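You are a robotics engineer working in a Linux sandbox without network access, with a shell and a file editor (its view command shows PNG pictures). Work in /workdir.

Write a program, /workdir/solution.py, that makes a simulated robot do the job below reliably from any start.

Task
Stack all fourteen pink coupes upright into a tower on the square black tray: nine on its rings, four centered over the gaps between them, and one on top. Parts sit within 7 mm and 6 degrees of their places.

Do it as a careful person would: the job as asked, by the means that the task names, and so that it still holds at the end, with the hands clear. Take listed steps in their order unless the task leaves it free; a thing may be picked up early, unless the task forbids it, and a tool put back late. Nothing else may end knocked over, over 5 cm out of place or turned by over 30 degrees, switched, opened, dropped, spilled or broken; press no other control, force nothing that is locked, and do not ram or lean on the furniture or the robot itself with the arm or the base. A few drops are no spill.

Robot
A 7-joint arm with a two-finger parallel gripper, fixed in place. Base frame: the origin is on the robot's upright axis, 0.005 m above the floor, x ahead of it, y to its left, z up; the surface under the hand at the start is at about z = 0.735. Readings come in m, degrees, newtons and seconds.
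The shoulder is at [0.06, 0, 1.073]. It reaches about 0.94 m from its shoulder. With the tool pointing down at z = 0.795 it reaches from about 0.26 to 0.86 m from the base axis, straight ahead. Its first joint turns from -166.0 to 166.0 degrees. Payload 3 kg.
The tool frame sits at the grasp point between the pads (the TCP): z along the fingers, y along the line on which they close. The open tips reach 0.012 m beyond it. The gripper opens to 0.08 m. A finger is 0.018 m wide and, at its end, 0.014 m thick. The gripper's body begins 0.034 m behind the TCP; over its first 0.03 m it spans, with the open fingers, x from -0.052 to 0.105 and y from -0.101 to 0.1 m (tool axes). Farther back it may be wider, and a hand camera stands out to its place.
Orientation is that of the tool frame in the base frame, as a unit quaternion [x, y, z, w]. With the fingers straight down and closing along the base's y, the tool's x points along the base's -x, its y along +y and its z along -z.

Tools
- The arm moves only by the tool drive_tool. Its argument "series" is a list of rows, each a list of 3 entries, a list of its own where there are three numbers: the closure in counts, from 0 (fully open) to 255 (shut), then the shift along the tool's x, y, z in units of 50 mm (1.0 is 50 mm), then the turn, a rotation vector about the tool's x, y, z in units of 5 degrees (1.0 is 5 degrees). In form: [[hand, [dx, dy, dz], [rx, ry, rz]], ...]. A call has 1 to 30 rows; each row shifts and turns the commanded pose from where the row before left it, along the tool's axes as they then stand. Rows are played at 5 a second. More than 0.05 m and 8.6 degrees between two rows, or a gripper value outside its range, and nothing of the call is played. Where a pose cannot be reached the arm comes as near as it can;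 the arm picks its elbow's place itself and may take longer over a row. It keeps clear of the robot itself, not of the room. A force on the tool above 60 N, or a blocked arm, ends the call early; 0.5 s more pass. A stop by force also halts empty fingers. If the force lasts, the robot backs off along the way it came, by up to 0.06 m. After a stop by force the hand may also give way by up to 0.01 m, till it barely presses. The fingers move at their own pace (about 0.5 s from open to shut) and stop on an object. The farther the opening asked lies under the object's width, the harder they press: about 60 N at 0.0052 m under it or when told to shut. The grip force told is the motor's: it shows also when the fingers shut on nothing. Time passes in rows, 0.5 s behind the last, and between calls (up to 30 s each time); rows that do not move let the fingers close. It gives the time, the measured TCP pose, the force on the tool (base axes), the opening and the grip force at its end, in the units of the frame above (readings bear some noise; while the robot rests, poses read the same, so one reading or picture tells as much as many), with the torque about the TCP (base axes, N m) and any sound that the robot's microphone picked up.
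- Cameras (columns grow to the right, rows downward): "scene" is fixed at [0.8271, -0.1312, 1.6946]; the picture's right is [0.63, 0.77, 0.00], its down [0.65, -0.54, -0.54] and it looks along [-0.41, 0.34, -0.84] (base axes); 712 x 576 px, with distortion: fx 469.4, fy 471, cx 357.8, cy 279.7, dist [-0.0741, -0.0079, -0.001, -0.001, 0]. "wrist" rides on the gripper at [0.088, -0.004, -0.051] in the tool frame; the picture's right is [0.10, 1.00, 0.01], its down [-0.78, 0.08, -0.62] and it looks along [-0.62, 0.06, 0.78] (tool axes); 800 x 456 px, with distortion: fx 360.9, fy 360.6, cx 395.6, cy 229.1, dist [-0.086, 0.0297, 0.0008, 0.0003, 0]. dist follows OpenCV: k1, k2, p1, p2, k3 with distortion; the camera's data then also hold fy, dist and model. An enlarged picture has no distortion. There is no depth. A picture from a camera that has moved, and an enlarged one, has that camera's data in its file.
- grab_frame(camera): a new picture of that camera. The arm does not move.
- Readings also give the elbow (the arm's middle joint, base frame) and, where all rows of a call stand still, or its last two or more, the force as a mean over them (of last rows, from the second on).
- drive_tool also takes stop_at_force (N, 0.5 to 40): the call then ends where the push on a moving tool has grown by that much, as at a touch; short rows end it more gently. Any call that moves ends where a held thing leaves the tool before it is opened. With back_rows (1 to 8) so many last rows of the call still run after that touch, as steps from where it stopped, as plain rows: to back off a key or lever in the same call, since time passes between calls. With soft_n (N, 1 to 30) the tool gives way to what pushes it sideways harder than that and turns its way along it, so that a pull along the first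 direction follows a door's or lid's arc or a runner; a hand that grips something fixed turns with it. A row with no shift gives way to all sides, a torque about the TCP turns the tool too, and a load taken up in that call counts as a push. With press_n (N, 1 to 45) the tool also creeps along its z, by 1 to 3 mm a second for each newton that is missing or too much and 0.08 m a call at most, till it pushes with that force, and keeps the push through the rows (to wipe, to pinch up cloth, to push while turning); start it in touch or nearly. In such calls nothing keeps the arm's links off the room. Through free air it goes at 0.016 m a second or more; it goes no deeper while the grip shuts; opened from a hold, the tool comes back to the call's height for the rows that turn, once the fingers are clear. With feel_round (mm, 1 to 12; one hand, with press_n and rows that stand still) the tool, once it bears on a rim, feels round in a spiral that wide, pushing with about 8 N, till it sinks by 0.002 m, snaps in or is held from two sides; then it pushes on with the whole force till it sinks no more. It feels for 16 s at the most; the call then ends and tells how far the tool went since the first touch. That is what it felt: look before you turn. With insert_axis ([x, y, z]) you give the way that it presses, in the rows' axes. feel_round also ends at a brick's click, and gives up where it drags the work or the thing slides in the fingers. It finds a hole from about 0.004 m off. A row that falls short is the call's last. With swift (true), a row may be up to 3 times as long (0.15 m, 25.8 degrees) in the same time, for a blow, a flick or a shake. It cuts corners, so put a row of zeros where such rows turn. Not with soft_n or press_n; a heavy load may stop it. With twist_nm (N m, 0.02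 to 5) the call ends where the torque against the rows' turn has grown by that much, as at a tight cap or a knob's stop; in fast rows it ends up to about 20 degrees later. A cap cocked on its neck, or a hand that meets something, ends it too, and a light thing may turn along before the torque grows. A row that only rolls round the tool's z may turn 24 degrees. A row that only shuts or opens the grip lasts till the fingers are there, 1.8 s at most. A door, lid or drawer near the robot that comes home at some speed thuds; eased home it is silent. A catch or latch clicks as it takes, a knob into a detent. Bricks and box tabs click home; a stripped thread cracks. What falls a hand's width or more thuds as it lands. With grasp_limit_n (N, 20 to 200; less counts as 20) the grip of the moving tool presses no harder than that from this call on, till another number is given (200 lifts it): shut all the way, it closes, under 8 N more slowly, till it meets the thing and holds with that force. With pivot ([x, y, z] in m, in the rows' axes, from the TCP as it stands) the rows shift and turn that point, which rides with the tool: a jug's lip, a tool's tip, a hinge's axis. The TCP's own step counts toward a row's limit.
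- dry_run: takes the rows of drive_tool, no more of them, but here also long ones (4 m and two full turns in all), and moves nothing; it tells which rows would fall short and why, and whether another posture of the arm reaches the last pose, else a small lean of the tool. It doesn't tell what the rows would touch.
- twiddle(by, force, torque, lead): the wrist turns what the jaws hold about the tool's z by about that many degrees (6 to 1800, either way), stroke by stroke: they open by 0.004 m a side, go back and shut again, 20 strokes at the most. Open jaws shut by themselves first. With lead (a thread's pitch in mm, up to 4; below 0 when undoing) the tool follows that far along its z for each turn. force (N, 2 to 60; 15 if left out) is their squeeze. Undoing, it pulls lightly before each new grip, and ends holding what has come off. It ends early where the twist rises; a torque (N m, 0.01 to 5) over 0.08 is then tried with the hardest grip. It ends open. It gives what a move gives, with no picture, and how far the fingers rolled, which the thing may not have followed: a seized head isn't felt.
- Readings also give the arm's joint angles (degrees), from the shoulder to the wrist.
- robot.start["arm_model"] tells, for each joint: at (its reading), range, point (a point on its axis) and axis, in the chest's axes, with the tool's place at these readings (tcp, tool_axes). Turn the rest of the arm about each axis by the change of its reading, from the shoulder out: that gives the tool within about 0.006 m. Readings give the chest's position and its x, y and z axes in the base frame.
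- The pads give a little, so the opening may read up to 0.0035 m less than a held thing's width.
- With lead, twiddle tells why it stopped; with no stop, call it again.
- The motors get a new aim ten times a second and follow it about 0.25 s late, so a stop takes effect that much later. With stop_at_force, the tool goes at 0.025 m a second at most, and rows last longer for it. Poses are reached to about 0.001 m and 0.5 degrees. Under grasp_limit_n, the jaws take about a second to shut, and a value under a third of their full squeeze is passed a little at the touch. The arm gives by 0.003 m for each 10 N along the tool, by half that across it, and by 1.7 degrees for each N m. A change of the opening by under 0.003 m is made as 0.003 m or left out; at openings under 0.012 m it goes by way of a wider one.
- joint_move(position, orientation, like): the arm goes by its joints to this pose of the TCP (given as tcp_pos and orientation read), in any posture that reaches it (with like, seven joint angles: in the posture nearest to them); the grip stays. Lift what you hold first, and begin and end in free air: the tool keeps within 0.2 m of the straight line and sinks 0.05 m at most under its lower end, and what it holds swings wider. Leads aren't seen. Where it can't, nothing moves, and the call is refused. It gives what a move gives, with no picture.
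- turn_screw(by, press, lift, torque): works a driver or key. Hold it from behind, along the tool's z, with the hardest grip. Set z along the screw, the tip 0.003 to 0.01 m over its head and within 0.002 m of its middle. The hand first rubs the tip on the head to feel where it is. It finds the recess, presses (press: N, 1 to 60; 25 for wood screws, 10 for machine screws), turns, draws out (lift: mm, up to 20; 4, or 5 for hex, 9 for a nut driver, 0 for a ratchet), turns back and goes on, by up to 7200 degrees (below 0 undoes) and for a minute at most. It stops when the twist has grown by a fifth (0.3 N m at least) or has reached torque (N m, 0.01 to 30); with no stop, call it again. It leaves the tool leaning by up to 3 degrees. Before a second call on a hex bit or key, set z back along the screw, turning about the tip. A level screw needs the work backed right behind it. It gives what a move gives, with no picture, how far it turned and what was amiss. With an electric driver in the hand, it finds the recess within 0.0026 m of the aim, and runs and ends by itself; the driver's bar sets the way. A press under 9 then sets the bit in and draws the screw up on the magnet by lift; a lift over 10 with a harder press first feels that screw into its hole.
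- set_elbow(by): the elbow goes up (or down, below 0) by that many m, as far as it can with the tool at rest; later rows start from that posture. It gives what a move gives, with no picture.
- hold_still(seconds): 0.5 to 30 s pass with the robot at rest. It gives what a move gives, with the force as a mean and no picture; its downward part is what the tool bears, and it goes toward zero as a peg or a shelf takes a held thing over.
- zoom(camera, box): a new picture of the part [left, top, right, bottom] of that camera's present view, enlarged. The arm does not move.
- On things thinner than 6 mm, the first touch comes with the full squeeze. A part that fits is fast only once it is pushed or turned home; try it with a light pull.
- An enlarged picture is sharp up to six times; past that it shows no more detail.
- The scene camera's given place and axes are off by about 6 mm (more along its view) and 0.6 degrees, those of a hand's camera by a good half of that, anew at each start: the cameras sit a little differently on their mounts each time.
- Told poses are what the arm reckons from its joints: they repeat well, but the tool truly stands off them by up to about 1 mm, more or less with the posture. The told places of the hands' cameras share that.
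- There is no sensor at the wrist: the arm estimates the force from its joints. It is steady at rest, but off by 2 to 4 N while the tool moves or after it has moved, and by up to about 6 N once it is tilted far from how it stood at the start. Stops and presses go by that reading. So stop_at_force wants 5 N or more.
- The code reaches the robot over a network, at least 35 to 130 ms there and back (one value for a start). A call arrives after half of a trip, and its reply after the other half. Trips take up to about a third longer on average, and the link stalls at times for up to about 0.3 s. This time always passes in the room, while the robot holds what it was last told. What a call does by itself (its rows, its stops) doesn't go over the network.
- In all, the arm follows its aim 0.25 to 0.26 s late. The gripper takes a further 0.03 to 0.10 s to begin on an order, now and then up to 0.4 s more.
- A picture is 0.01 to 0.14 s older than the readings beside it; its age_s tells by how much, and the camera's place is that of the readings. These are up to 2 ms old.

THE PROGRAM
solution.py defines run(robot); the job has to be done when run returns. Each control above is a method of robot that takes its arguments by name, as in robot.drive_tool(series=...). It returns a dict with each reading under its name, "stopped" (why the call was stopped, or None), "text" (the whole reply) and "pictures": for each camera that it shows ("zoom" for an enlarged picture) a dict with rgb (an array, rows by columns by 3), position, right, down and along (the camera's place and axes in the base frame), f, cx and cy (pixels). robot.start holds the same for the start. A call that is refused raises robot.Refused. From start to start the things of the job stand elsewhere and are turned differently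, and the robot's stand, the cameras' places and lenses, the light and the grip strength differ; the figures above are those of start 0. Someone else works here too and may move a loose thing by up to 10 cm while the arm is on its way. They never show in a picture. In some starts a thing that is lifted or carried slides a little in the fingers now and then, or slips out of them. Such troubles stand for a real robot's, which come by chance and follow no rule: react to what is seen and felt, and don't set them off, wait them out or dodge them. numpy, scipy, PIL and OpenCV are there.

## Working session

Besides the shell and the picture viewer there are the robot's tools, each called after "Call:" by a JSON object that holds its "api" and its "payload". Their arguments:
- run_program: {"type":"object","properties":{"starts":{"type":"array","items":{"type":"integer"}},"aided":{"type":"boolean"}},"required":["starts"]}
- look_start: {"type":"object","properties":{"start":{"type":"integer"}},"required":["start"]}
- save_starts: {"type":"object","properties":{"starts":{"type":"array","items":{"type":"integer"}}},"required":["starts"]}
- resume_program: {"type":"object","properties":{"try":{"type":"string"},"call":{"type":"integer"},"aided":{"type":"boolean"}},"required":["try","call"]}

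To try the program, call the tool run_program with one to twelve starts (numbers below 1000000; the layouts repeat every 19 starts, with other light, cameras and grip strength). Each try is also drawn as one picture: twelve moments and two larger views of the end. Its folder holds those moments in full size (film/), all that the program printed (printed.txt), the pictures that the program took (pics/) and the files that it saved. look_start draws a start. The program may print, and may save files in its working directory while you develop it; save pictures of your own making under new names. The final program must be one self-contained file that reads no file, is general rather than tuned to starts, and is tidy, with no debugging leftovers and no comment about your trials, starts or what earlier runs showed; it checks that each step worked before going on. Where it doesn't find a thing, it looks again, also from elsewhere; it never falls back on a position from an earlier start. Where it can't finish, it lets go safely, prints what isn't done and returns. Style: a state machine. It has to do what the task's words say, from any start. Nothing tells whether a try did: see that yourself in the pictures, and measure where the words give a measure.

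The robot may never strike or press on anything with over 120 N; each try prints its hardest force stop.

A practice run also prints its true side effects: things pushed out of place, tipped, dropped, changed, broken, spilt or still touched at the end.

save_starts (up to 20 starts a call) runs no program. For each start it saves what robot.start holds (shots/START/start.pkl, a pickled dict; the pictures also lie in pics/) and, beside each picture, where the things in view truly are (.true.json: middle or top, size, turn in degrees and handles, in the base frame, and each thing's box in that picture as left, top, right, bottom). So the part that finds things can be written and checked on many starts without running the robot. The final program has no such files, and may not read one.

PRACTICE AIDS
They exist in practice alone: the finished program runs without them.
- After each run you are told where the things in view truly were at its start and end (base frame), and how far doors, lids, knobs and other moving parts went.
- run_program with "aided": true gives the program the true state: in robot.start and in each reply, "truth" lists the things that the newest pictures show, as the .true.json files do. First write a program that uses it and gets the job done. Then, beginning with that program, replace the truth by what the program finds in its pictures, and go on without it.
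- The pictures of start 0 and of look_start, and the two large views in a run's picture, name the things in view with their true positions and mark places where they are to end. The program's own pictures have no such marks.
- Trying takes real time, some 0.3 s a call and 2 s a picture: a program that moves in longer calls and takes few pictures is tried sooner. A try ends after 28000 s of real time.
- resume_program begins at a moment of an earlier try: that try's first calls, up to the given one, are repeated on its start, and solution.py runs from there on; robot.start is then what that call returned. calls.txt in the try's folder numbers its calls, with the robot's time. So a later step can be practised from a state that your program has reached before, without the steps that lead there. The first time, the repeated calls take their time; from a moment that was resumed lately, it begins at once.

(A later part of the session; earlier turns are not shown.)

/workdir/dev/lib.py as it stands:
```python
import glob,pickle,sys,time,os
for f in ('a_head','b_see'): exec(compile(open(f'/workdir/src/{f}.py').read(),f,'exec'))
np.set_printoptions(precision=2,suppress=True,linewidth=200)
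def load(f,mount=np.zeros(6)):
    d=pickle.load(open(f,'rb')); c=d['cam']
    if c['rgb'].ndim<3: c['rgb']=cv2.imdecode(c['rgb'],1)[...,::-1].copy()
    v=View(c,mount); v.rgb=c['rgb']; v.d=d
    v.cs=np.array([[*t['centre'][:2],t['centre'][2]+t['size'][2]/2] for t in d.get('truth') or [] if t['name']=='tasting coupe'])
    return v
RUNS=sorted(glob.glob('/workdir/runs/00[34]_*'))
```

```bash
cd /workdir; grep -h -E "TOUCH|FALLEN" runs/008_*/log.txt; grep -h -E "^\{" runs/008_start20/log.txt | cut -c1-700; grep -h True runs/008_*/log.txt | grep -v "^{" | head; grep -E "^(cal|sur)" runs/008_start32/log.txt
```

```text
TOUCH 17.34 5.25 [0.1, -0.7, 0.2] 0.2768 [1.0, 1.0, 0.94, 0.97, 0.95, 0.98, 0.86]
FALLEN []
TOUCH 57.25 5.31 [-0.4, -1.2, 1.3] 0.2773 [0.99, 0.95, 1.0, 0.97, 0.97, 1.0, 0.93]
FALLEN [([0.132, 0.653, 0.767], 86)]
TOUCH -2.12 4.35 [-0.3, 0.3, 1.2] 0.2776 [0.99, 1.0, 1.0, 0.97, 1.0, 0.96, 0.1]
FALLEN [([0.7, 0.16, 0.778], 86)]
TOUCH 2.84 4.99 [0.3, -0.7, -1.3] 0.2763 [1.0, 1.0, 1.0, 0.98, 0.98, 0.96, 0.77]
FALLEN [([0.295, 0.511, 0.781], 86)]
TOUCH 1.91 3.79 [0.6, -1.0, 2.2] 0.2767 [1.0, 1.0, 0.97, 1.0, 0.97, 1.0, 0.95]
FALLEN []
TOUCH -3.41 4.29 [-1.3, -0.3, 0.6] 0.2773 [0.99, 1.0, 0.95, 0.83, 0.93, 0.94, 0.88]
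FALLEN []
{'stopped': None, 'text': 'would fall short: row 7, 8, 9, 10, 11, 12, 13, 14, 15, 16, 17, 18, 19 (row 7: the arm is stretched; short by 0.045 m and 0.0 degrees; no clear posture reaches the last pose from here)', 'would fall short': 'row 7, 8, 9, 10, 11, 12, 13, 14, 15, 16, 17, 18, 19 (row 7: the arm is stretched; short by 0.045 m and 0.0 degrees; no clear posture reaches the last pose from here)', 'truth': [{'name': 'square drip tray', 'centre': [0.455, 0.335, 0.745], 'size': [0.229, 0.229, 0.012], 'yaw': -30.0, 'tilt': 0, 'foot_top_z': [0.739, 0.751]}, {'name': 'tasting coupe', 'centre': [0.096, 0.652, 0.783], 'size': [0.06, 0.06, 0.078], 'yaw': 139.0, 'tilt': 0, 'foot_top_z': [0.744, 0.82
{'stopped': None, 'text': 'every row is in reach', 'every row is in reach': '', 'pictures': {}}
cal [46.0, -33.4, 9.5, 150.7, 5.7, 62.3, 11.4] None False
cal [34.6, -33.2, -9.8, 150.6, -5.9, 62.4, -11.1] None False
cal [25.9, -8.1, 14.3, 144.1, 3.0, 44.3, 87.6] None False
cal [38.0, -8.2, 2.1, 144.7, 0.7, 43.1, -90.3] None False
cal [36.9, 6.4, 2.8, 145.0, -1.2, 28.9, -74.2] None False
cal [52.5, 6.4, -12.3, 145.2, 2.9, 28.4, 72.6] None False
cal [40.3, 15.9, -0.5, 144.5, 0.8, 19.3, -40.9] None False
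sur [10.7, -1.8, -23.6, 114.0, -0.9, 62.5, 1.3] None False
sur [18.7, -1.9, -13.7, 114.4, -0.7, 62.4, 1.0] None False
sur [26.7, -1.7, -3.9, 114.2, -0.5, 62.5, 0.9] None False
sur [34.8, -1.7, 5.7, 113.8, 0.5, 62.9, 0.3] None False
sur [43.1, -1.9, 15.3, 114.3, 0.8, 62.5, 0.2] None False
sur [51.4, -2.0, 25.1, 114.2, 1.0, 62.9, -0.3] None False
sur [59.5, -2.3, 34.7, 114.4, 1.5, 62.2, -0.8] None False
```

```bash
cd /workdir && ls && cat src/a_head.py && cat src/b_see.py
```

```text
dev
pics
runs
shots
solution.py
src
start0
"""Stack fourteen coupes into a 9-4-1 tower on the ringed tray.

Lengths are in metres and angles in degrees, in the robot's base frame.
A coupe's centre is the middle of its mouth; its axis runs from foot to mouth.
"""
from dataclasses import dataclass
from enum import Enum, auto

import cv2
import numpy as np
from scipy.ndimage import gaussian_filter1d, maximum_filter
from scipy.optimize import least_squares
from scipy.spatial.transform import Rotation

UP = np.array([0.0, 0.0, 1.0])
RINGS = [(i, j) for i in (-1, 0, 1) for j in (-1, 0, 1)]

# Places as (i, j, tier), in an order that always leaves room for the fingers.
PLACES = [(0, 0, 0), (1, 0, 0), (0, 1, 0), (0, -1, 0), (-1, 0, 0),
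          (1, 1, 0), (1, -1, 0), (-1, 1, 0), (-1, -1, 0),
          (0.5, 0.5, 1), (0.5, -0.5, 1), (-0.5, 0.5, 1), (-0.5, -0.5, 1),
          (0, 0, 2)]

# Proportions of the set; its size is measured from the pitch of the rings.
RING_PER_PITCH = 0.431
WIDTH_PER_PITCH = 0.949
HEIGHT_PER_WIDTH = 1.296
RIM_CIRCLE = (0.4855, 0.021)    # radius and depth under the mouth, in widths
FOOT_CIRCLE = (0.412, 1.283)

SURFACE_GUESS = 0.74            # seeds the first look only; the height is then measured
FINGER_REACH = 0.012            # from the TCP to the fingertips
GRIP_DEPTH = 0.005              # the rim lies this far up the pads, clear of their grooves
GRIP_FORCE = 20
TOUCH_FORCE = 5
LIP_HEIGHT = 0.008              # of the trays' edges over their floors
CLUTTER_HEIGHT = 0.085          # allowed for ordinary things on the table
TALL_HEIGHT = 0.21              # allowed for posts
TWIST_RANGE = (-105, 195)       # of the hand, from pointing away from the shoulder
GOOD_FIT = 0.0035               # a coupe farther off than this is set down anew
TOLERANCE = 0.0065


# ---------------------------------------------------------------- geometry

def unit(v):
    return v / np.linalg.norm(v, axis=-1, keepdims=True)


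def wrap(angle, low=-180.0):
    return (angle - low) % 360.0 + low


def flat_distance(a, b):
    return np.linalg.norm((np.asarray(a) - b)[..., :2], axis=-1)


def at_height(point, z):
    return np.array([point[0], point[1], z])


def at_level(v):
    return v * [1.0, 1.0, 0.0]


def bearing(angle):
    """Level unit vectors at the given angles."""
    a = np.radians(angle)
    return np.stack([np.cos(a), np.sin(a), np.zeros_like(a)], axis=-1)


def azimuth(v):
    return np.degrees(np.arctan2(v[1], v[0]))


def tilt_of(axis):
    return np.degrees(np.arccos(np.clip(axis[2], -1, 1)))


def frame_on(axis):
    """Axes whose z is the given one and whose y is level."""
    return Rotation.from_euler("ZY", [azimuth(axis), tilt_of(axis)], degrees=True).as_matrix()


def turn_between(a, b):
    return Rotation.align_vectors([b], [a])[0].as_matrix()


def attitude(yaw, lean=0.0):
    """Tool axes with the camera looking along yaw and the fingers leaning that way from straight down."""
    return Rotation.from_euler("ZY", [yaw, 180.0 - lean], degrees=True).as_matrix()


def lattice(*ranges):
    return np.stack(np.meshgrid(*ranges, indexing="ij"), axis=-1).reshape(-1, len(ranges))


def circle(centre, radius, count, axes=np.eye(3)):
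    return centre + radius * bearing(np.arange(count) * 360.0 / count) @ axes.T


def clearance(points, columns):
    """Least distance from points to upright cylinders, given as rows of x, y, top and radius."""
    if len(columns) == 0:
        return np.inf
    aside = flat_distance(points[:, None], columns[:, :3]) - columns[:, 3]
    above = points[:, None, 2] - columns[:, 2]
    outside = np.hypot(np.maximum(aside, 0), np.maximum(above, 0))
    return np.min(outside + np.minimum(np.maximum(aside, above), 0))


# ------------------------------------------------------------------ vision

class View:
    """A picture, its camera model and the colour maps that the detectors read."""

    def __init__(self, picture, mount=np.zeros(6)):
        told = np.array([picture["right"], picture["down"], picture["along"]]).T
        self.told_axes = Rotation.from_matrix(told).as_matrix()
        self.told_origin = np.array(picture["position"], float)
        self.focal = np.array([picture["f"], picture.get("fy", picture["f"])])
        self.middle = np.array([picture["cx"], picture["cy"]])
        self.lens = np.array(picture.get("dist", np.zeros(5)), float)
        self.size = np.array(picture["rgb"].shape[1::-1])
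        self.remount(mount)
        self.logs = np.log(cv2.GaussianBlur(picture["rgb"].astype(np.float32), (0, 0), 0.6) + 20)
        red, green, blue = cv2.split(self.logs)
        self.light = (red + green + blue) / 3
        self.gold = green - blue
        self.pink = red + blue - 2 * green
        slopes = [cv2.Sobel(self.logs, -1, dx, 1 - dx, scale=0.125) for dx in (0, 1)]
        self.edge = np.sqrt(np.sqrt(np.sum(slopes[0] ** 2 + slopes[1] ** 2, axis=2)))

    def remount(self, mount):
        """Correct the told camera pose by a shift and a turn (radians) in its own axes."""
        self.origin = self.told_origin + self.told_axes @ mount[:3]
        self.axes = self.told_axes @ Rotation.from_rotvec(mount[3:]).as_matrix()

    def project(self, points):
        local = (points - self.origin) @ self.axes
        depth = np.maximum(local[..., 2], 1e-4)
        x, y = local[..., 0] / depth, local[..., 1] / depth
        k1, k2, p1, p2, k3 = self.lens
        r2 = np.minimum(x * x + y * y, 3.0)
        gain = 1 + r2 * (k1 + r2 * (k2 + r2 * k3)) + np.clip(2 * (p1 * y + p2 * x), -0.02, 0.02)
        return np.stack([x * gain + p2 * r2, y * gain + p1 * r2], axis=-1) * self.focal + self.middle

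    def rays(self, pixels):
        """Lines of sight through pixels, in the camera's own axes."""
        bent = ((pixels - self.middle) / self.focal).reshape(-1, 1, 2)
        flat = cv2.undistortPointsIter(bent, np.eye(3), self.lens, None, None,
                                       (cv2.TERM_CRITERIA_COUNT, 20, 0)).reshape(-1, 2)
        return np.column_stack([flat, np.ones(len(flat))])

    def land(self, rays, z):
        """Where lines of sight meet the level plane at height z."""
        lines = rays @ self.axes.T
        return self.origin + lines * (z - self.origin[2]) / lines[:, 2:]

    def contains(self, pixels, margin=2):
        return np.all((pixels >= margin) & (pixels <= self.size - 1 - margin), axis=-1)

    def scale(self, point):
        """Pixels per metre at a point."""
        return self.focal[0] / max((point - self.origin) @ self.axes[:, 2], 0.02)


def sample(image, pixels):
    """An image's values at an array of pixels of any shape."""
    flat = np.clip(pixels, -1, 9999).astype(np.float32).reshape(-1, 2)
    sheet = np.pad(flat, ((0, -len(flat) % 1024), (0, 0))).reshape(-1, 1024, 2)
    values = cv2.remap(image, sheet, None, cv2.INTER_LINEAR, borderMode=cv2.BORDER_REPLICATE)
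    return values.reshape(-1, *image.shape[2:])[:len(flat)].reshape(pixels.shape[:-1] + image.shape[2:])


class Plan:
    """A view redrawn as if seen from above, on a level square round a point."""

    def __init__(self, view, centre, reach, cell):
        steps = np.arange(-reach, reach, cell)
        x, y = np.meshgrid(steps, steps, indexing="ij")
        self.cell = cell
        self.points = centre + np.stack([x, y, np.zeros_like(x)], axis=-1)
        self.pixels = view.project(self.points)
        self.seen = view.contains(self.pixels).astype(np.float32)

    def draw(self, image):
        return sample(image, self.pixels)

    def lines(self, image, width, full):
        """Strength (0 to 1) of thin lines that stand out in a colour map."""
        size = 2 * int(width / self.cell) + 1
        disc = cv2.getStructuringElement(cv2.MORPH_ELLIPSE, (size, size))
        ridge = cv2.morphologyEx(self.draw(image), cv2.MORPH_TOPHAT, disc)
        return np.minimum(ridge / full, 1) * self.seen

    def round_mean(self, layer, inner, outer):
        """Mean of a layer over an annulus round every cell."""
        count = int(outer / self.cell) + 2
        distance = np.hypot(*np.mgrid[-count:count + 1, -count:count + 1]) * self.cell
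        kernel = np.clip(np.minimum(distance - inner, outer - distance) / self.cell + 1, 0, 1)
        return cv2.filter2D(layer, -1, (kernel / kernel.sum()).astype(np.float32),
                            borderType=cv2.BORDER_CONSTANT)

    def peaks(self, score, spacing, least):
        """Cells of the local maxima, the best first."""
        tops = (score == maximum_filter(score, 2 * int(spacing / self.cell) + 1)) & (score > least)
        return np.argwhere(tops)[np.argsort(-score[tops])]


def trace(view, image, loop, width, search, least):
    """Look across the picture of a loop of points for a thin line in a colour map.

    Gives the line's pixels, the directions looked in, and where it was found."""
    pixels = view.project(loop)
    along = np.roll(pixels, -1, axis=0) - np.roll(pixels, 1, axis=0)
    across = unit(along[:, ::-1] * [1, -1] + 1e-9)
    scale = view.scale(loop.mean(axis=0))
    step = max(width * scale, 2.2) / 8
    span = int(search * scale / step) + 2
    offsets = np.arange(-span - 10, span + 11) * step
    profile = sample(image, pixels[:, None] + offsets[:, None] * across[:, None])
    profile = gaussian_filter1d(profile, 2.5, axis=1)
    middle = profile[:, 10:-10]
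    ridge = middle - np.maximum(profile[:, :-20], profile[:, 20:])
    crest = (middle >= profile[:, 9:-11]) & (middle > profile[:, 11:-9])
    nearness = 1 - 0.5 * np.linspace(-1, 1, 2 * span + 1) ** 2
    best = np.argmax(np.where(crest, ridge, 0) * nearness, axis=1)
    rows = np.arange(len(loop))
    before, top, after = (profile[rows, best + k] for k in (9, 10, 11))
    fine = np.clip(0.5 * (after - before) / np.maximum(2 * top - before - after, 1e-6), -1, 1)
    found = pixels + (offsets[best + 10] + fine * step)[:, None] * across
    return found, across, crest[rows, best] & (ridge[rows, best] > least) & view.contains(found, 4)


@dataclass
class Tray:
    """The three-by-three pattern of rings on the black tray."""
    centre: np.ndarray
    yaw: float
    pitch: float

    def spot(self, i, j):
        return self.centre + self.pitch * (i * bearing(self.yaw) + j * bearing(self.yaw + 90))

    def facing(self, yaw):
        """The same pattern, numbered from the side nearest to yaw."""
        return Tray(self.centre, yaw + (self.yaw - yaw + 45) % 90 - 45, self.pitch)


def find_tray(view, centre, reach, pitches=np.arange(0.048, 0.074, 0.001)):
    """The ring pattern on the level plane round a point, or None."""
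    plan = Plan(view, centre, reach, 0.002)
    lines = plan.lines(view.light, 0.006, 0.35)
    yaws = np.arange(0.0, 90.0, 1.5)
    pattern = np.array([[Tray(np.zeros(3), yaw, 1.0).spot(*ring)[:2] for ring in RINGS] for yaw in yaws])
    best, tray = 0.25, None
    for pitch in pitches:
        radius = RING_PER_PITCH * pitch
        score = plan.round_mean(lines, radius, radius) - plan.round_mean(lines, 0, 0.7 * radius)
        for cell in plan.peaks(score, 0.02, 0.1)[:12]:
            middles = cell + pattern * pitch / plan.cell
            rings = middles[:, :, None] + pattern[:, None] * pitch / plan.cell
            fits = sample(score, rings.reshape(-1, 9, 2)[..., ::-1]).mean(axis=1)
            if fits.max() > best:
                best, k = fits.max(), fits.argmax()
                middle = plan.points[0, 0] + np.r_[middles.reshape(-1, 2)[k], 0] * plan.cell
                tray = Tray(middle, yaws[k // 9], pitch)
    return tray


def trace_rings(view, tray, search=0.004):
    """Lines of sight to points on the rings, and the ring that each belongs to."""
    pixels, owners = [], []
    for ring in RINGS:
        loop = circle(tray.spot(*ring), RING_PER_PITCH * tray.pitch, 36)
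        found, _, good = trace(view, view.light, loop, 0.0018, search, 0.2)
        pixels += list(found[good])
        owners += [ring] * good.sum()
    if not pixels:
        return np.zeros((0, 3)), np.zeros((0, 2))
    return view.rays(np.array(pixels)), np.array(owners, float)


def ring_misses(view, tray, rays, owners):
    middles = tray.spot(owners[:, :1], owners[:, 1:])
    return flat_distance(view.land(rays, tray.centre[2]), middles) - RING_PER_PITCH * tray.pitch


def ring_support(view, tray):
    """The share of the rings that a view shows where the tray has them."""
    return np.sum(np.abs(ring_misses(view, tray, *trace_rings(view, tray))) < 0.0015) / (36 * len(RINGS))


def robust_fit(misses, guess):
    rough = least_squares(misses, guess, loss="soft_l1", f_scale=0.003, x_scale="jac", gtol=None)
    return least_squares(misses, rough.x, loss="soft_l1", f_scale=0.0005, x_scale="jac", gtol=None).x


def refine_tray(view, tray):
    """The tray shifted and turned onto the rings of one view."""
    traced = trace_rings(view, tray)

    def moved(x):
        return Tray(tray.centre + [x[0], x[1], 0], tray.yaw + x[2], tray.pitch)

    return moved(robust_fit(lambda x: np.r_[ring_misses(view, moved(x), *traced), 1e-4 * x], np.zeros(3)))


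def calibrate(views, sightings, height=None):
    """The hand camera's mounting error and the tray, from several views of the rings and a felt height."""
    traces = [trace_rings(view, seen) for view, seen in zip(views, sightings)]

    def tray_of(x):
        return Tray(np.r_[x[6:8], x[10] if height is None else height], x[8], x[9])

    def misses(x):
        for view in views:
            view.remount(x[:6])
        rings = [ring_misses(view, tray_of(x), *traced) for view, traced in zip(views, traces)]
        return np.concatenate(rings + [0.2 * x[:6]])

    first = sightings[0]
    guess = np.r_[np.zeros(6), first.centre[:2], first.yaw, first.pitch, first.centre[2]]
    x = robust_fit(misses, guess if height is None else guess[:10])
    misses(x)
    return x[:6], tray_of(x)


@dataclass(eq=False)
class Coupe:
    """A coupe's pose, with how much of it a fit saw, how unsure it is and how often it went unseen."""
    centre: np.ndarray
    axis: np.ndarray
    width: float
    share: float = 0.0
    doubt: float = 0.01
    unseen: int = 0

    @property
    def foot(self):
        return self.centre - HEIGHT_PER_WIDTH * self.width * self.axis

    @property
    def upright(self):
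        return tilt_of(self.axis) < 4

    def loop(self, part, count):
        radius, depth = part
        return circle(self.centre - depth * self.width * self.axis, radius * self.width, count,
                      turn_between(UP, self.axis))

    def columns(self):
        """Upright cylinders that cover it."""
        if self.upright:
            return np.array([[*self.centre, self.width / 2]])
        loops = [self.loop(part, 16) for part in ((0.5, 0.0), (0.45, 0.22), (0.25, 0.42), FOOT_CIRCLE)]
        return np.column_stack([np.vstack(loops), np.full(64, 0.003)])


def fit_coupe(views, guess, freedom, with_foot=False, search=0.004):
    """Fit a coupe by its gold rim, and its foot's outline if asked.

    Free are x and y (freedom 2), also z (3), or also the tilt (5)."""
    parts = [(view, RIM_CIRCLE, view.gold, 0.003, 0.06) for view in views]
    if with_foot:
        parts += [(view, FOOT_CIRCLE, view.edge, 0.0012, 0.03) for view in views]
    slack = np.repeat([max(0.0005 * part[0].scale(guess.centre), 0.8) for part in parts], 72)
    coupe = Coupe(guess.centre, guess.axis, guess.width)
    for reach in (search, search / 2, 0.0015):
        loops = [coupe.loop(part[1], 72) for part in parts]
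        traces = [trace(view, image, loop, width, reach, least)
                  for (view, _, image, width, least), loop in zip(parts, loops)]
        good = np.concatenate([traced[2] for traced in traces])
        if good.sum() < 12:
            return Coupe(guess.centre, guess.axis, guess.width)
        hinges = frame_on(coupe.axis)[:, :2] / coupe.width

        def misses(x):
            turn = Rotation.from_rotvec(hinges @ x[3:]).as_matrix()
            moved = [(loop - coupe.centre) @ turn.T + coupe.centre + x[:3] for loop in loops]
            return np.concatenate([np.sum((part[0].project(loop) - found) * across, axis=1)
                                   for part, loop, (found, across, _) in zip(parts, moved, traces)]) / slack

        x = np.zeros(5)
        start = misses(x)
        slope = np.column_stack([(misses(1e-5 * e) - start) / 1e-5 for e in np.eye(5)[:freedom]])
        for softness in (4, 2, 1, 1):
            weight = good / (1 + ((start + slope @ x[:freedom]) / softness) ** 2)
            x[:freedom] = np.linalg.lstsq(slope * weight[:, None], -start * weight, rcond=1e-3)[0]
        x = np.clip(x, -0.012, 0.012)
        good &= np.abs(misses(x)) < 1.5
        coupe = Coupe(coupe.centre + x[:3], Rotation.from_rotvec(hinges @ x[3:]).apply(coupe.axis), coupe.width)
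    framed = sum(part[0].contains(part[0].project(loop), 6).sum() for part, loop in zip(parts, loops))
    coupe.share = good.sum() / max(framed, 0.6 * len(good))
    distance = min(np.linalg.norm(coupe.centre - view.origin) for view in views)
    coupe.doubt = 0.004 * distance / max(good.mean(), 0.1)
    return coupe


def find_upright(view, centre, reach, width):
    """The upright coupes whose mouths lie near the level plane through a point."""
    radius = RIM_CIRCLE[0] * width
    plan = Plan(view, centre, reach, 0.0015)
    lines = plan.lines(view.gold, 0.005, 0.25)
    score = (plan.round_mean(lines, radius - 0.0005, radius + 0.0005)
             - plan.round_mean(lines, 0.3 * radius, 0.75 * radius))
    coupes = []
    for cell in plan.peaks(score, 0.6 * radius, 0.2)[:30]:
        coupe = fit_coupe([view], Coupe(plan.points[tuple(cell)], UP, width), 2)
        if coupe.share > 0.55 and all(flat_distance(coupe.centre, c.centre) > radius for c in coupes):
            coupes.append(coupe)
    return coupes


def find_posts(views, spots, surface):
    """Those of the spots over which every view that covers them shows an upright edge high up."""
    scores = []
    for view in views:
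        sideways = np.cross(UP, unit(at_level(spots - view.origin)))
        total, count = np.zeros(len(spots)), np.zeros(len(spots))
        for height in np.linspace(0.05, 0.17, 13):
            points = at_level(spots) + (surface + height) * UP
            pixels = view.project(points)
            across = unit(view.project(points + 0.001 * sideways) - pixels + 1e-9)
            along = unit(view.project(points + 0.001 * UP) - pixels + 1e-9)
            steps = [np.linalg.norm(sample(view.logs, pixels + 1.5 * d) - sample(view.logs, pixels - 1.5 * d), axis=-1)
                     for d in (across, along)]
            seen = view.contains(pixels)
            total += seen * np.clip((steps[0] - 1.5 * steps[1]) / 0.12, 0, 1)
            count += seen
        scores.append(np.where(count >= 7, total / np.maximum(count, 1), np.nan))
    return np.array(scores)
```

```bash
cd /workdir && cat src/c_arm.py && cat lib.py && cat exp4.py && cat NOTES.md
```

```text
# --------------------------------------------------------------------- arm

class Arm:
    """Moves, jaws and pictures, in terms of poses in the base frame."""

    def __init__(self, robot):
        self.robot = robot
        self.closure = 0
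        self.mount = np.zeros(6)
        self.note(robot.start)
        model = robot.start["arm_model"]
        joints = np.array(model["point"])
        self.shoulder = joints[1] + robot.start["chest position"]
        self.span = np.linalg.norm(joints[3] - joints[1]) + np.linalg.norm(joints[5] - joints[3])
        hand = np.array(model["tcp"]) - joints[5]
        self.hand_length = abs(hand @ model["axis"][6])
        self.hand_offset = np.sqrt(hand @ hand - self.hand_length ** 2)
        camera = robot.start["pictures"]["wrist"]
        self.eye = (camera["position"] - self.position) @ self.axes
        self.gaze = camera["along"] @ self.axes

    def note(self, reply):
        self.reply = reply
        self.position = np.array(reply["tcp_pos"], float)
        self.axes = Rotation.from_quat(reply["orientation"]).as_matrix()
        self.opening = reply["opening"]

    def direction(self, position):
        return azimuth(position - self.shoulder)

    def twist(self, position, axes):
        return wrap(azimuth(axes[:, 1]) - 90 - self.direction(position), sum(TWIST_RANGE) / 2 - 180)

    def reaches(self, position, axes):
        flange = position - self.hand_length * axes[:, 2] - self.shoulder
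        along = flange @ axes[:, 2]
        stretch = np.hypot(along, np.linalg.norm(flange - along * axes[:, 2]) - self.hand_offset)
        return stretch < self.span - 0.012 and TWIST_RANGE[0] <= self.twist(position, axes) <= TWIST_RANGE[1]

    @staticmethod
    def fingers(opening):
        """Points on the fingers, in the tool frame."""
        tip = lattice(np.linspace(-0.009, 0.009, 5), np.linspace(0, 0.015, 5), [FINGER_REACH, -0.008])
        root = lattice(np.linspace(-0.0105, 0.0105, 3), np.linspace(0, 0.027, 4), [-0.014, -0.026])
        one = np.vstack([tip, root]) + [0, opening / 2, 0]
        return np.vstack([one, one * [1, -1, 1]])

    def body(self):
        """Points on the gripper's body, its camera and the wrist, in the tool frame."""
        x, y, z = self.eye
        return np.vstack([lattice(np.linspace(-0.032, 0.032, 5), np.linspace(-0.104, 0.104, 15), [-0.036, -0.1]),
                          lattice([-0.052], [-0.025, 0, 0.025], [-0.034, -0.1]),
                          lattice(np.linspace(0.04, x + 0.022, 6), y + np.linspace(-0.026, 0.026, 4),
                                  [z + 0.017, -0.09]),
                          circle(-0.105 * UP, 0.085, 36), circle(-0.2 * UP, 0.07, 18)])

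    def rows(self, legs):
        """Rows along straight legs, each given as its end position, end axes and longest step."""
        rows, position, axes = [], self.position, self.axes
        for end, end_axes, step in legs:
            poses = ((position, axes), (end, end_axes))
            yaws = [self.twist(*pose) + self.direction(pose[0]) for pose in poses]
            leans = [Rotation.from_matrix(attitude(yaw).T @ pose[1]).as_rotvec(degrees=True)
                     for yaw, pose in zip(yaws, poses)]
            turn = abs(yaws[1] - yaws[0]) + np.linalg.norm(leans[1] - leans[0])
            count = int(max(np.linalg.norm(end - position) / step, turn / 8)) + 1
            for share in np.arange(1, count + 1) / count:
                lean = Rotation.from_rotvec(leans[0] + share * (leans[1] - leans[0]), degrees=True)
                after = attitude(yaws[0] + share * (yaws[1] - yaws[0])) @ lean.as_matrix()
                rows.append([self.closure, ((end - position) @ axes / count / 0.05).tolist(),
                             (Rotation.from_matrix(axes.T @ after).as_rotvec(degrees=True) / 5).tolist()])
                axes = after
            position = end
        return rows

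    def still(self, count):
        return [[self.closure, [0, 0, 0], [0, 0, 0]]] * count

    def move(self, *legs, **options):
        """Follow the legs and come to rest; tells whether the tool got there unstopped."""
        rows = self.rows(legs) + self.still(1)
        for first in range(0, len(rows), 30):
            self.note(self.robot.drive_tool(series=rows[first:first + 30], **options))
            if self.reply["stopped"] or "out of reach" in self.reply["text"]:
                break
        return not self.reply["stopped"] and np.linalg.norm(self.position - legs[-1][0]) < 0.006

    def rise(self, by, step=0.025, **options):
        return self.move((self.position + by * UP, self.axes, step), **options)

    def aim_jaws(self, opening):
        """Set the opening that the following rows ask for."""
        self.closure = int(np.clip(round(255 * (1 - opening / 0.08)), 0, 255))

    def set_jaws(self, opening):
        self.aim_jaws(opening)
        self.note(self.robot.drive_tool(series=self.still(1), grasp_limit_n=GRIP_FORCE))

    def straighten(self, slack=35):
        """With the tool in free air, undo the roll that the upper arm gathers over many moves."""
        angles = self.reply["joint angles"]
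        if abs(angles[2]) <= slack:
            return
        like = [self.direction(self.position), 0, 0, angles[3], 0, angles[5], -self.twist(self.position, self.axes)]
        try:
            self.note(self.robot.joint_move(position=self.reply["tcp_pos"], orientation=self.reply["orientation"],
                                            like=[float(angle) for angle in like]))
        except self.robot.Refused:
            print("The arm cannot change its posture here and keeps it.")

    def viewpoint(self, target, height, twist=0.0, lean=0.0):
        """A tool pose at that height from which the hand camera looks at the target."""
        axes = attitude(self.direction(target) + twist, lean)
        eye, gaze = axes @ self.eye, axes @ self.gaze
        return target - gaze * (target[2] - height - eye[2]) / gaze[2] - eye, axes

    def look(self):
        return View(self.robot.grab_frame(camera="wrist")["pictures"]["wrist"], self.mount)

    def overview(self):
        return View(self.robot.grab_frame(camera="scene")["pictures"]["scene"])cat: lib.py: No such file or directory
```

```bash
cd /workdir/dev && ls && cat lib.py && cat exp4.py && cat mont.py
```

```text
aided1.py
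an.py
an2.py
an3.py
base.py
cal.pkl
exp2.py
exp3.py
exp4.py
head.py
lib.py
m.png
mont.py
ov.py
ov2.py
pitch.py
sc0.png
sc1.png
sc2.png
sc3.png
t1.py
t2.py
t3.py
wr0.png
wr1.png
wr2.png
wr3.png
import glob,pickle,sys,time,os
for f in ('a_head','b_see'): exec(compile(open(f'/workdir/src/{f}.py').read(),f,'exec'))
np.set_printoptions(precision=2,suppress=True,linewidth=200)
def load(f,mount=np.zeros(6)):
    d=pickle.load(open(f,'rb')); c=d['cam']
    if c['rgb'].ndim<3: c['rgb']=cv2.imdecode(c['rgb'],1)[...,::-1].copy()
    v=View(c,mount); v.rgb=c['rgb']; v.d=d
    v.cs=np.array([[*t['centre'][:2],t['centre'][2]+t['size'][2]/2] for t in d.get('truth') or [] if t['name']=='tasting coupe'])
    return v
RUNS=sorted(glob.glob('/workdir/runs/00[34]_*'))


import pickle, builtins
LOG=open('log.txt','w')
def print(*a): builtins.print(*a,file=LOG,flush=True)
def run(robot):
    arm=Arm(robot); n=[0]
    def look(tag):
        r=robot.grab_frame(camera='wrist'); n[0]+=1
        pickle.dump(dict(cam=r['pictures']['wrist'],p=arm.position,R=arm.axes,truth=r['truth'],mount=arm.mount),open('f%03d_%s.pkl'%(n[0],tag),'wb'))
        print(tag,arm.reply['joint angles'],arm.reply['stopped'],'out of reach' in arm.reply['text'])
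        return View(r['pictures']['wrist'],arm.mount)
    T=robot.start['truth']; tt=T[0]
    tray=find_tray(View(robot.start['pictures']['scene']),at_height(arm.shoulder,SURFACE_GUESS),.95)
    out=arm.direction(tray.centre); tray=tray.facing(out)
    arm.rise(max(0,SURFACE_GUESS+.26-arm.position[2]))
    views=[];ss=[]
    for ahead,aside,h,tw in ((-.1,.1,.33,0),(-.1,-.1,.33,0),(0,0,.23,-90),(0,0,.23,90)):
        arm.move((tray.centre+ahead*bearing(out)+aside*bearing(out+90)+h*UP,attitude(out+tw),.05)); arm.straighten()
        views.append(look('cal')); ss.append(find_tray(views[-1],tray.centre,.2).facing(tray.yaw))
    arm.mount,tray=calibrate(views,ss); print('CAL',arm.mount,tray)
    diag=tray.yaw+45*(1 if tray.yaw<out else -1)
    for h,yaw in ((.12,out+75),(.12,out-75),(.06,diag)):
        arm.move((tray.centre+.12*UP,attitude(yaw),.04),(tray.centre+h*UP,attitude(yaw),.03)); views.append(look('cal'))
    arm.mount,tray=calibrate(views,[tray]*7); print('CAL',arm.mount,tray); zv=tray.centre[2]
    arm.aim_jaws(.02); arm.move((tray.centre+.024*UP,arm.axes,.02))
    arm.move((tray.centre,arm.axes,.0015),stop_at_force=5); z=arm.position[2]-FINGER_REACH; F=arm.reply['ft_force']
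    arm.mount,tray=calibrate(views,[tray]*7,z); print('CAL',arm.mount,tray)
    print('TOUCH',round((z-zv)*1000,2),round((z-tt['centre'][2]+tt['size'][0]*.0273)*1000,2),F,round(tray.pitch/tt['size'][0],4),[round(float(ring_support(v,tray)),2) for v in views])
    pickle.dump((arm.mount,tray.centre,tray.yaw,tray.pitch),open('cal.pkl','wb'))
    arm.rise(.05); arm.aim_jaws(.08); arm.rise(.2,.05); D=tray.pitch*WIDTH_PER_PITCH; H=D*HEIGHT_PER_WIDTH
    def sweep(tag):
        for a in range(-54,55,18):
            arm.move((*arm.viewpoint(at_height(arm.shoulder+.72*bearing(out+a),z+H),z+.37,0,5),.05)); arm.straighten(); look(tag)
    sweep('sur')
    print(robot.dry_run(series=arm.rows([(arm.position+.9*bearing(out),arm.axes,.05)])))
    print({k:v for k,v in robot.dry_run(series=arm.rows([(arm.position+.1*bearing(out),arm.axes,.05)])).items() if k!='truth'})
    cs=[np.array([*t['centre'][:2],t['centre'][2]+H/2]) for t in T if t['name']=='tasting coupe']
    rng=np.random.default_rng(int(D*1e6))
    for k in range(4):
        o=[]
        for i,c in enumerate(cs):
            for tw in range(-40,41,5):
                R=attitude(45+tw)
                if arm.reaches(c,R) and (arm.direction(c)>out)==k%2:
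                    o.append((min(.007,clearance(arm.fingers(D+.012)@R.T+c-.005*UP,np.array([[*q,D/2] for j,q in enumerate(cs) if j!=i])))+rng.uniform(0,.001),i,tw))
        _,i,tw=max(o); c=cs.pop(i); R=attitude(45+tw)
        arm.aim_jaws(D+.012); arm.move((c+.16*UP,R,.05)); arm.straighten(); arm.move((c+.07*UP,R,.03)); v=look('hover')
        f=fit_coupe([v],Coupe(c,UP,D),2)
        if f.share<.6 or flat_distance(f.centre,c)>.003: arm.rise(.1); continue
        arm.move((c+.02*UP,R,.02)); look('low')
        arm.move((c-.005*UP,R,.008)); arm.set_jaws(0); look('shut')
        arm.rise(rng.uniform(.02,.12)); look('held')
        arm.set_jaws(.08); arm.move((c+.18*UP,R,.04))
    arm.rise(.1); arm.note(robot.hold_still(seconds=3)); sweep('after')
    r=robot.grab_frame(camera='scene')
    pickle.dump(r['truth'],open('final.pkl','wb'))
    print('FALLEN',[(t['centre'],t['tilt']) for t in r['truth'] if t['name']=='tasting coupe' and t['tilt']>1])
import sys,cv2,numpy as np
out,cols,w=sys.argv[1],int(sys.argv[2]),int(sys.argv[3])
ims=[]
for f in sys.argv[4:]:
    im=cv2.imread(f); im=cv2.resize(im,(w,int(im.shape[0]*w/im.shape[1])),interpolation=cv2.INTER_AREA)
    cv2.putText(im,f.split('/')[-1],(3,14),0,.5,(0,0,255),1); ims.append(im)
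rows=[]
for i in range(0,len(ims),cols):
    a=ims[i:i+cols];h=max(x.shape[0] for x in a)
    a=[np.pad(x,((0,h-x.shape[0]),(0,0),(0,0))) for x in a]
    while len(a)<cols:a.append(a[0]*0)
    rows.append(np.hstack(a))
cv2.imwrite(out,np.vstack(rows))
```

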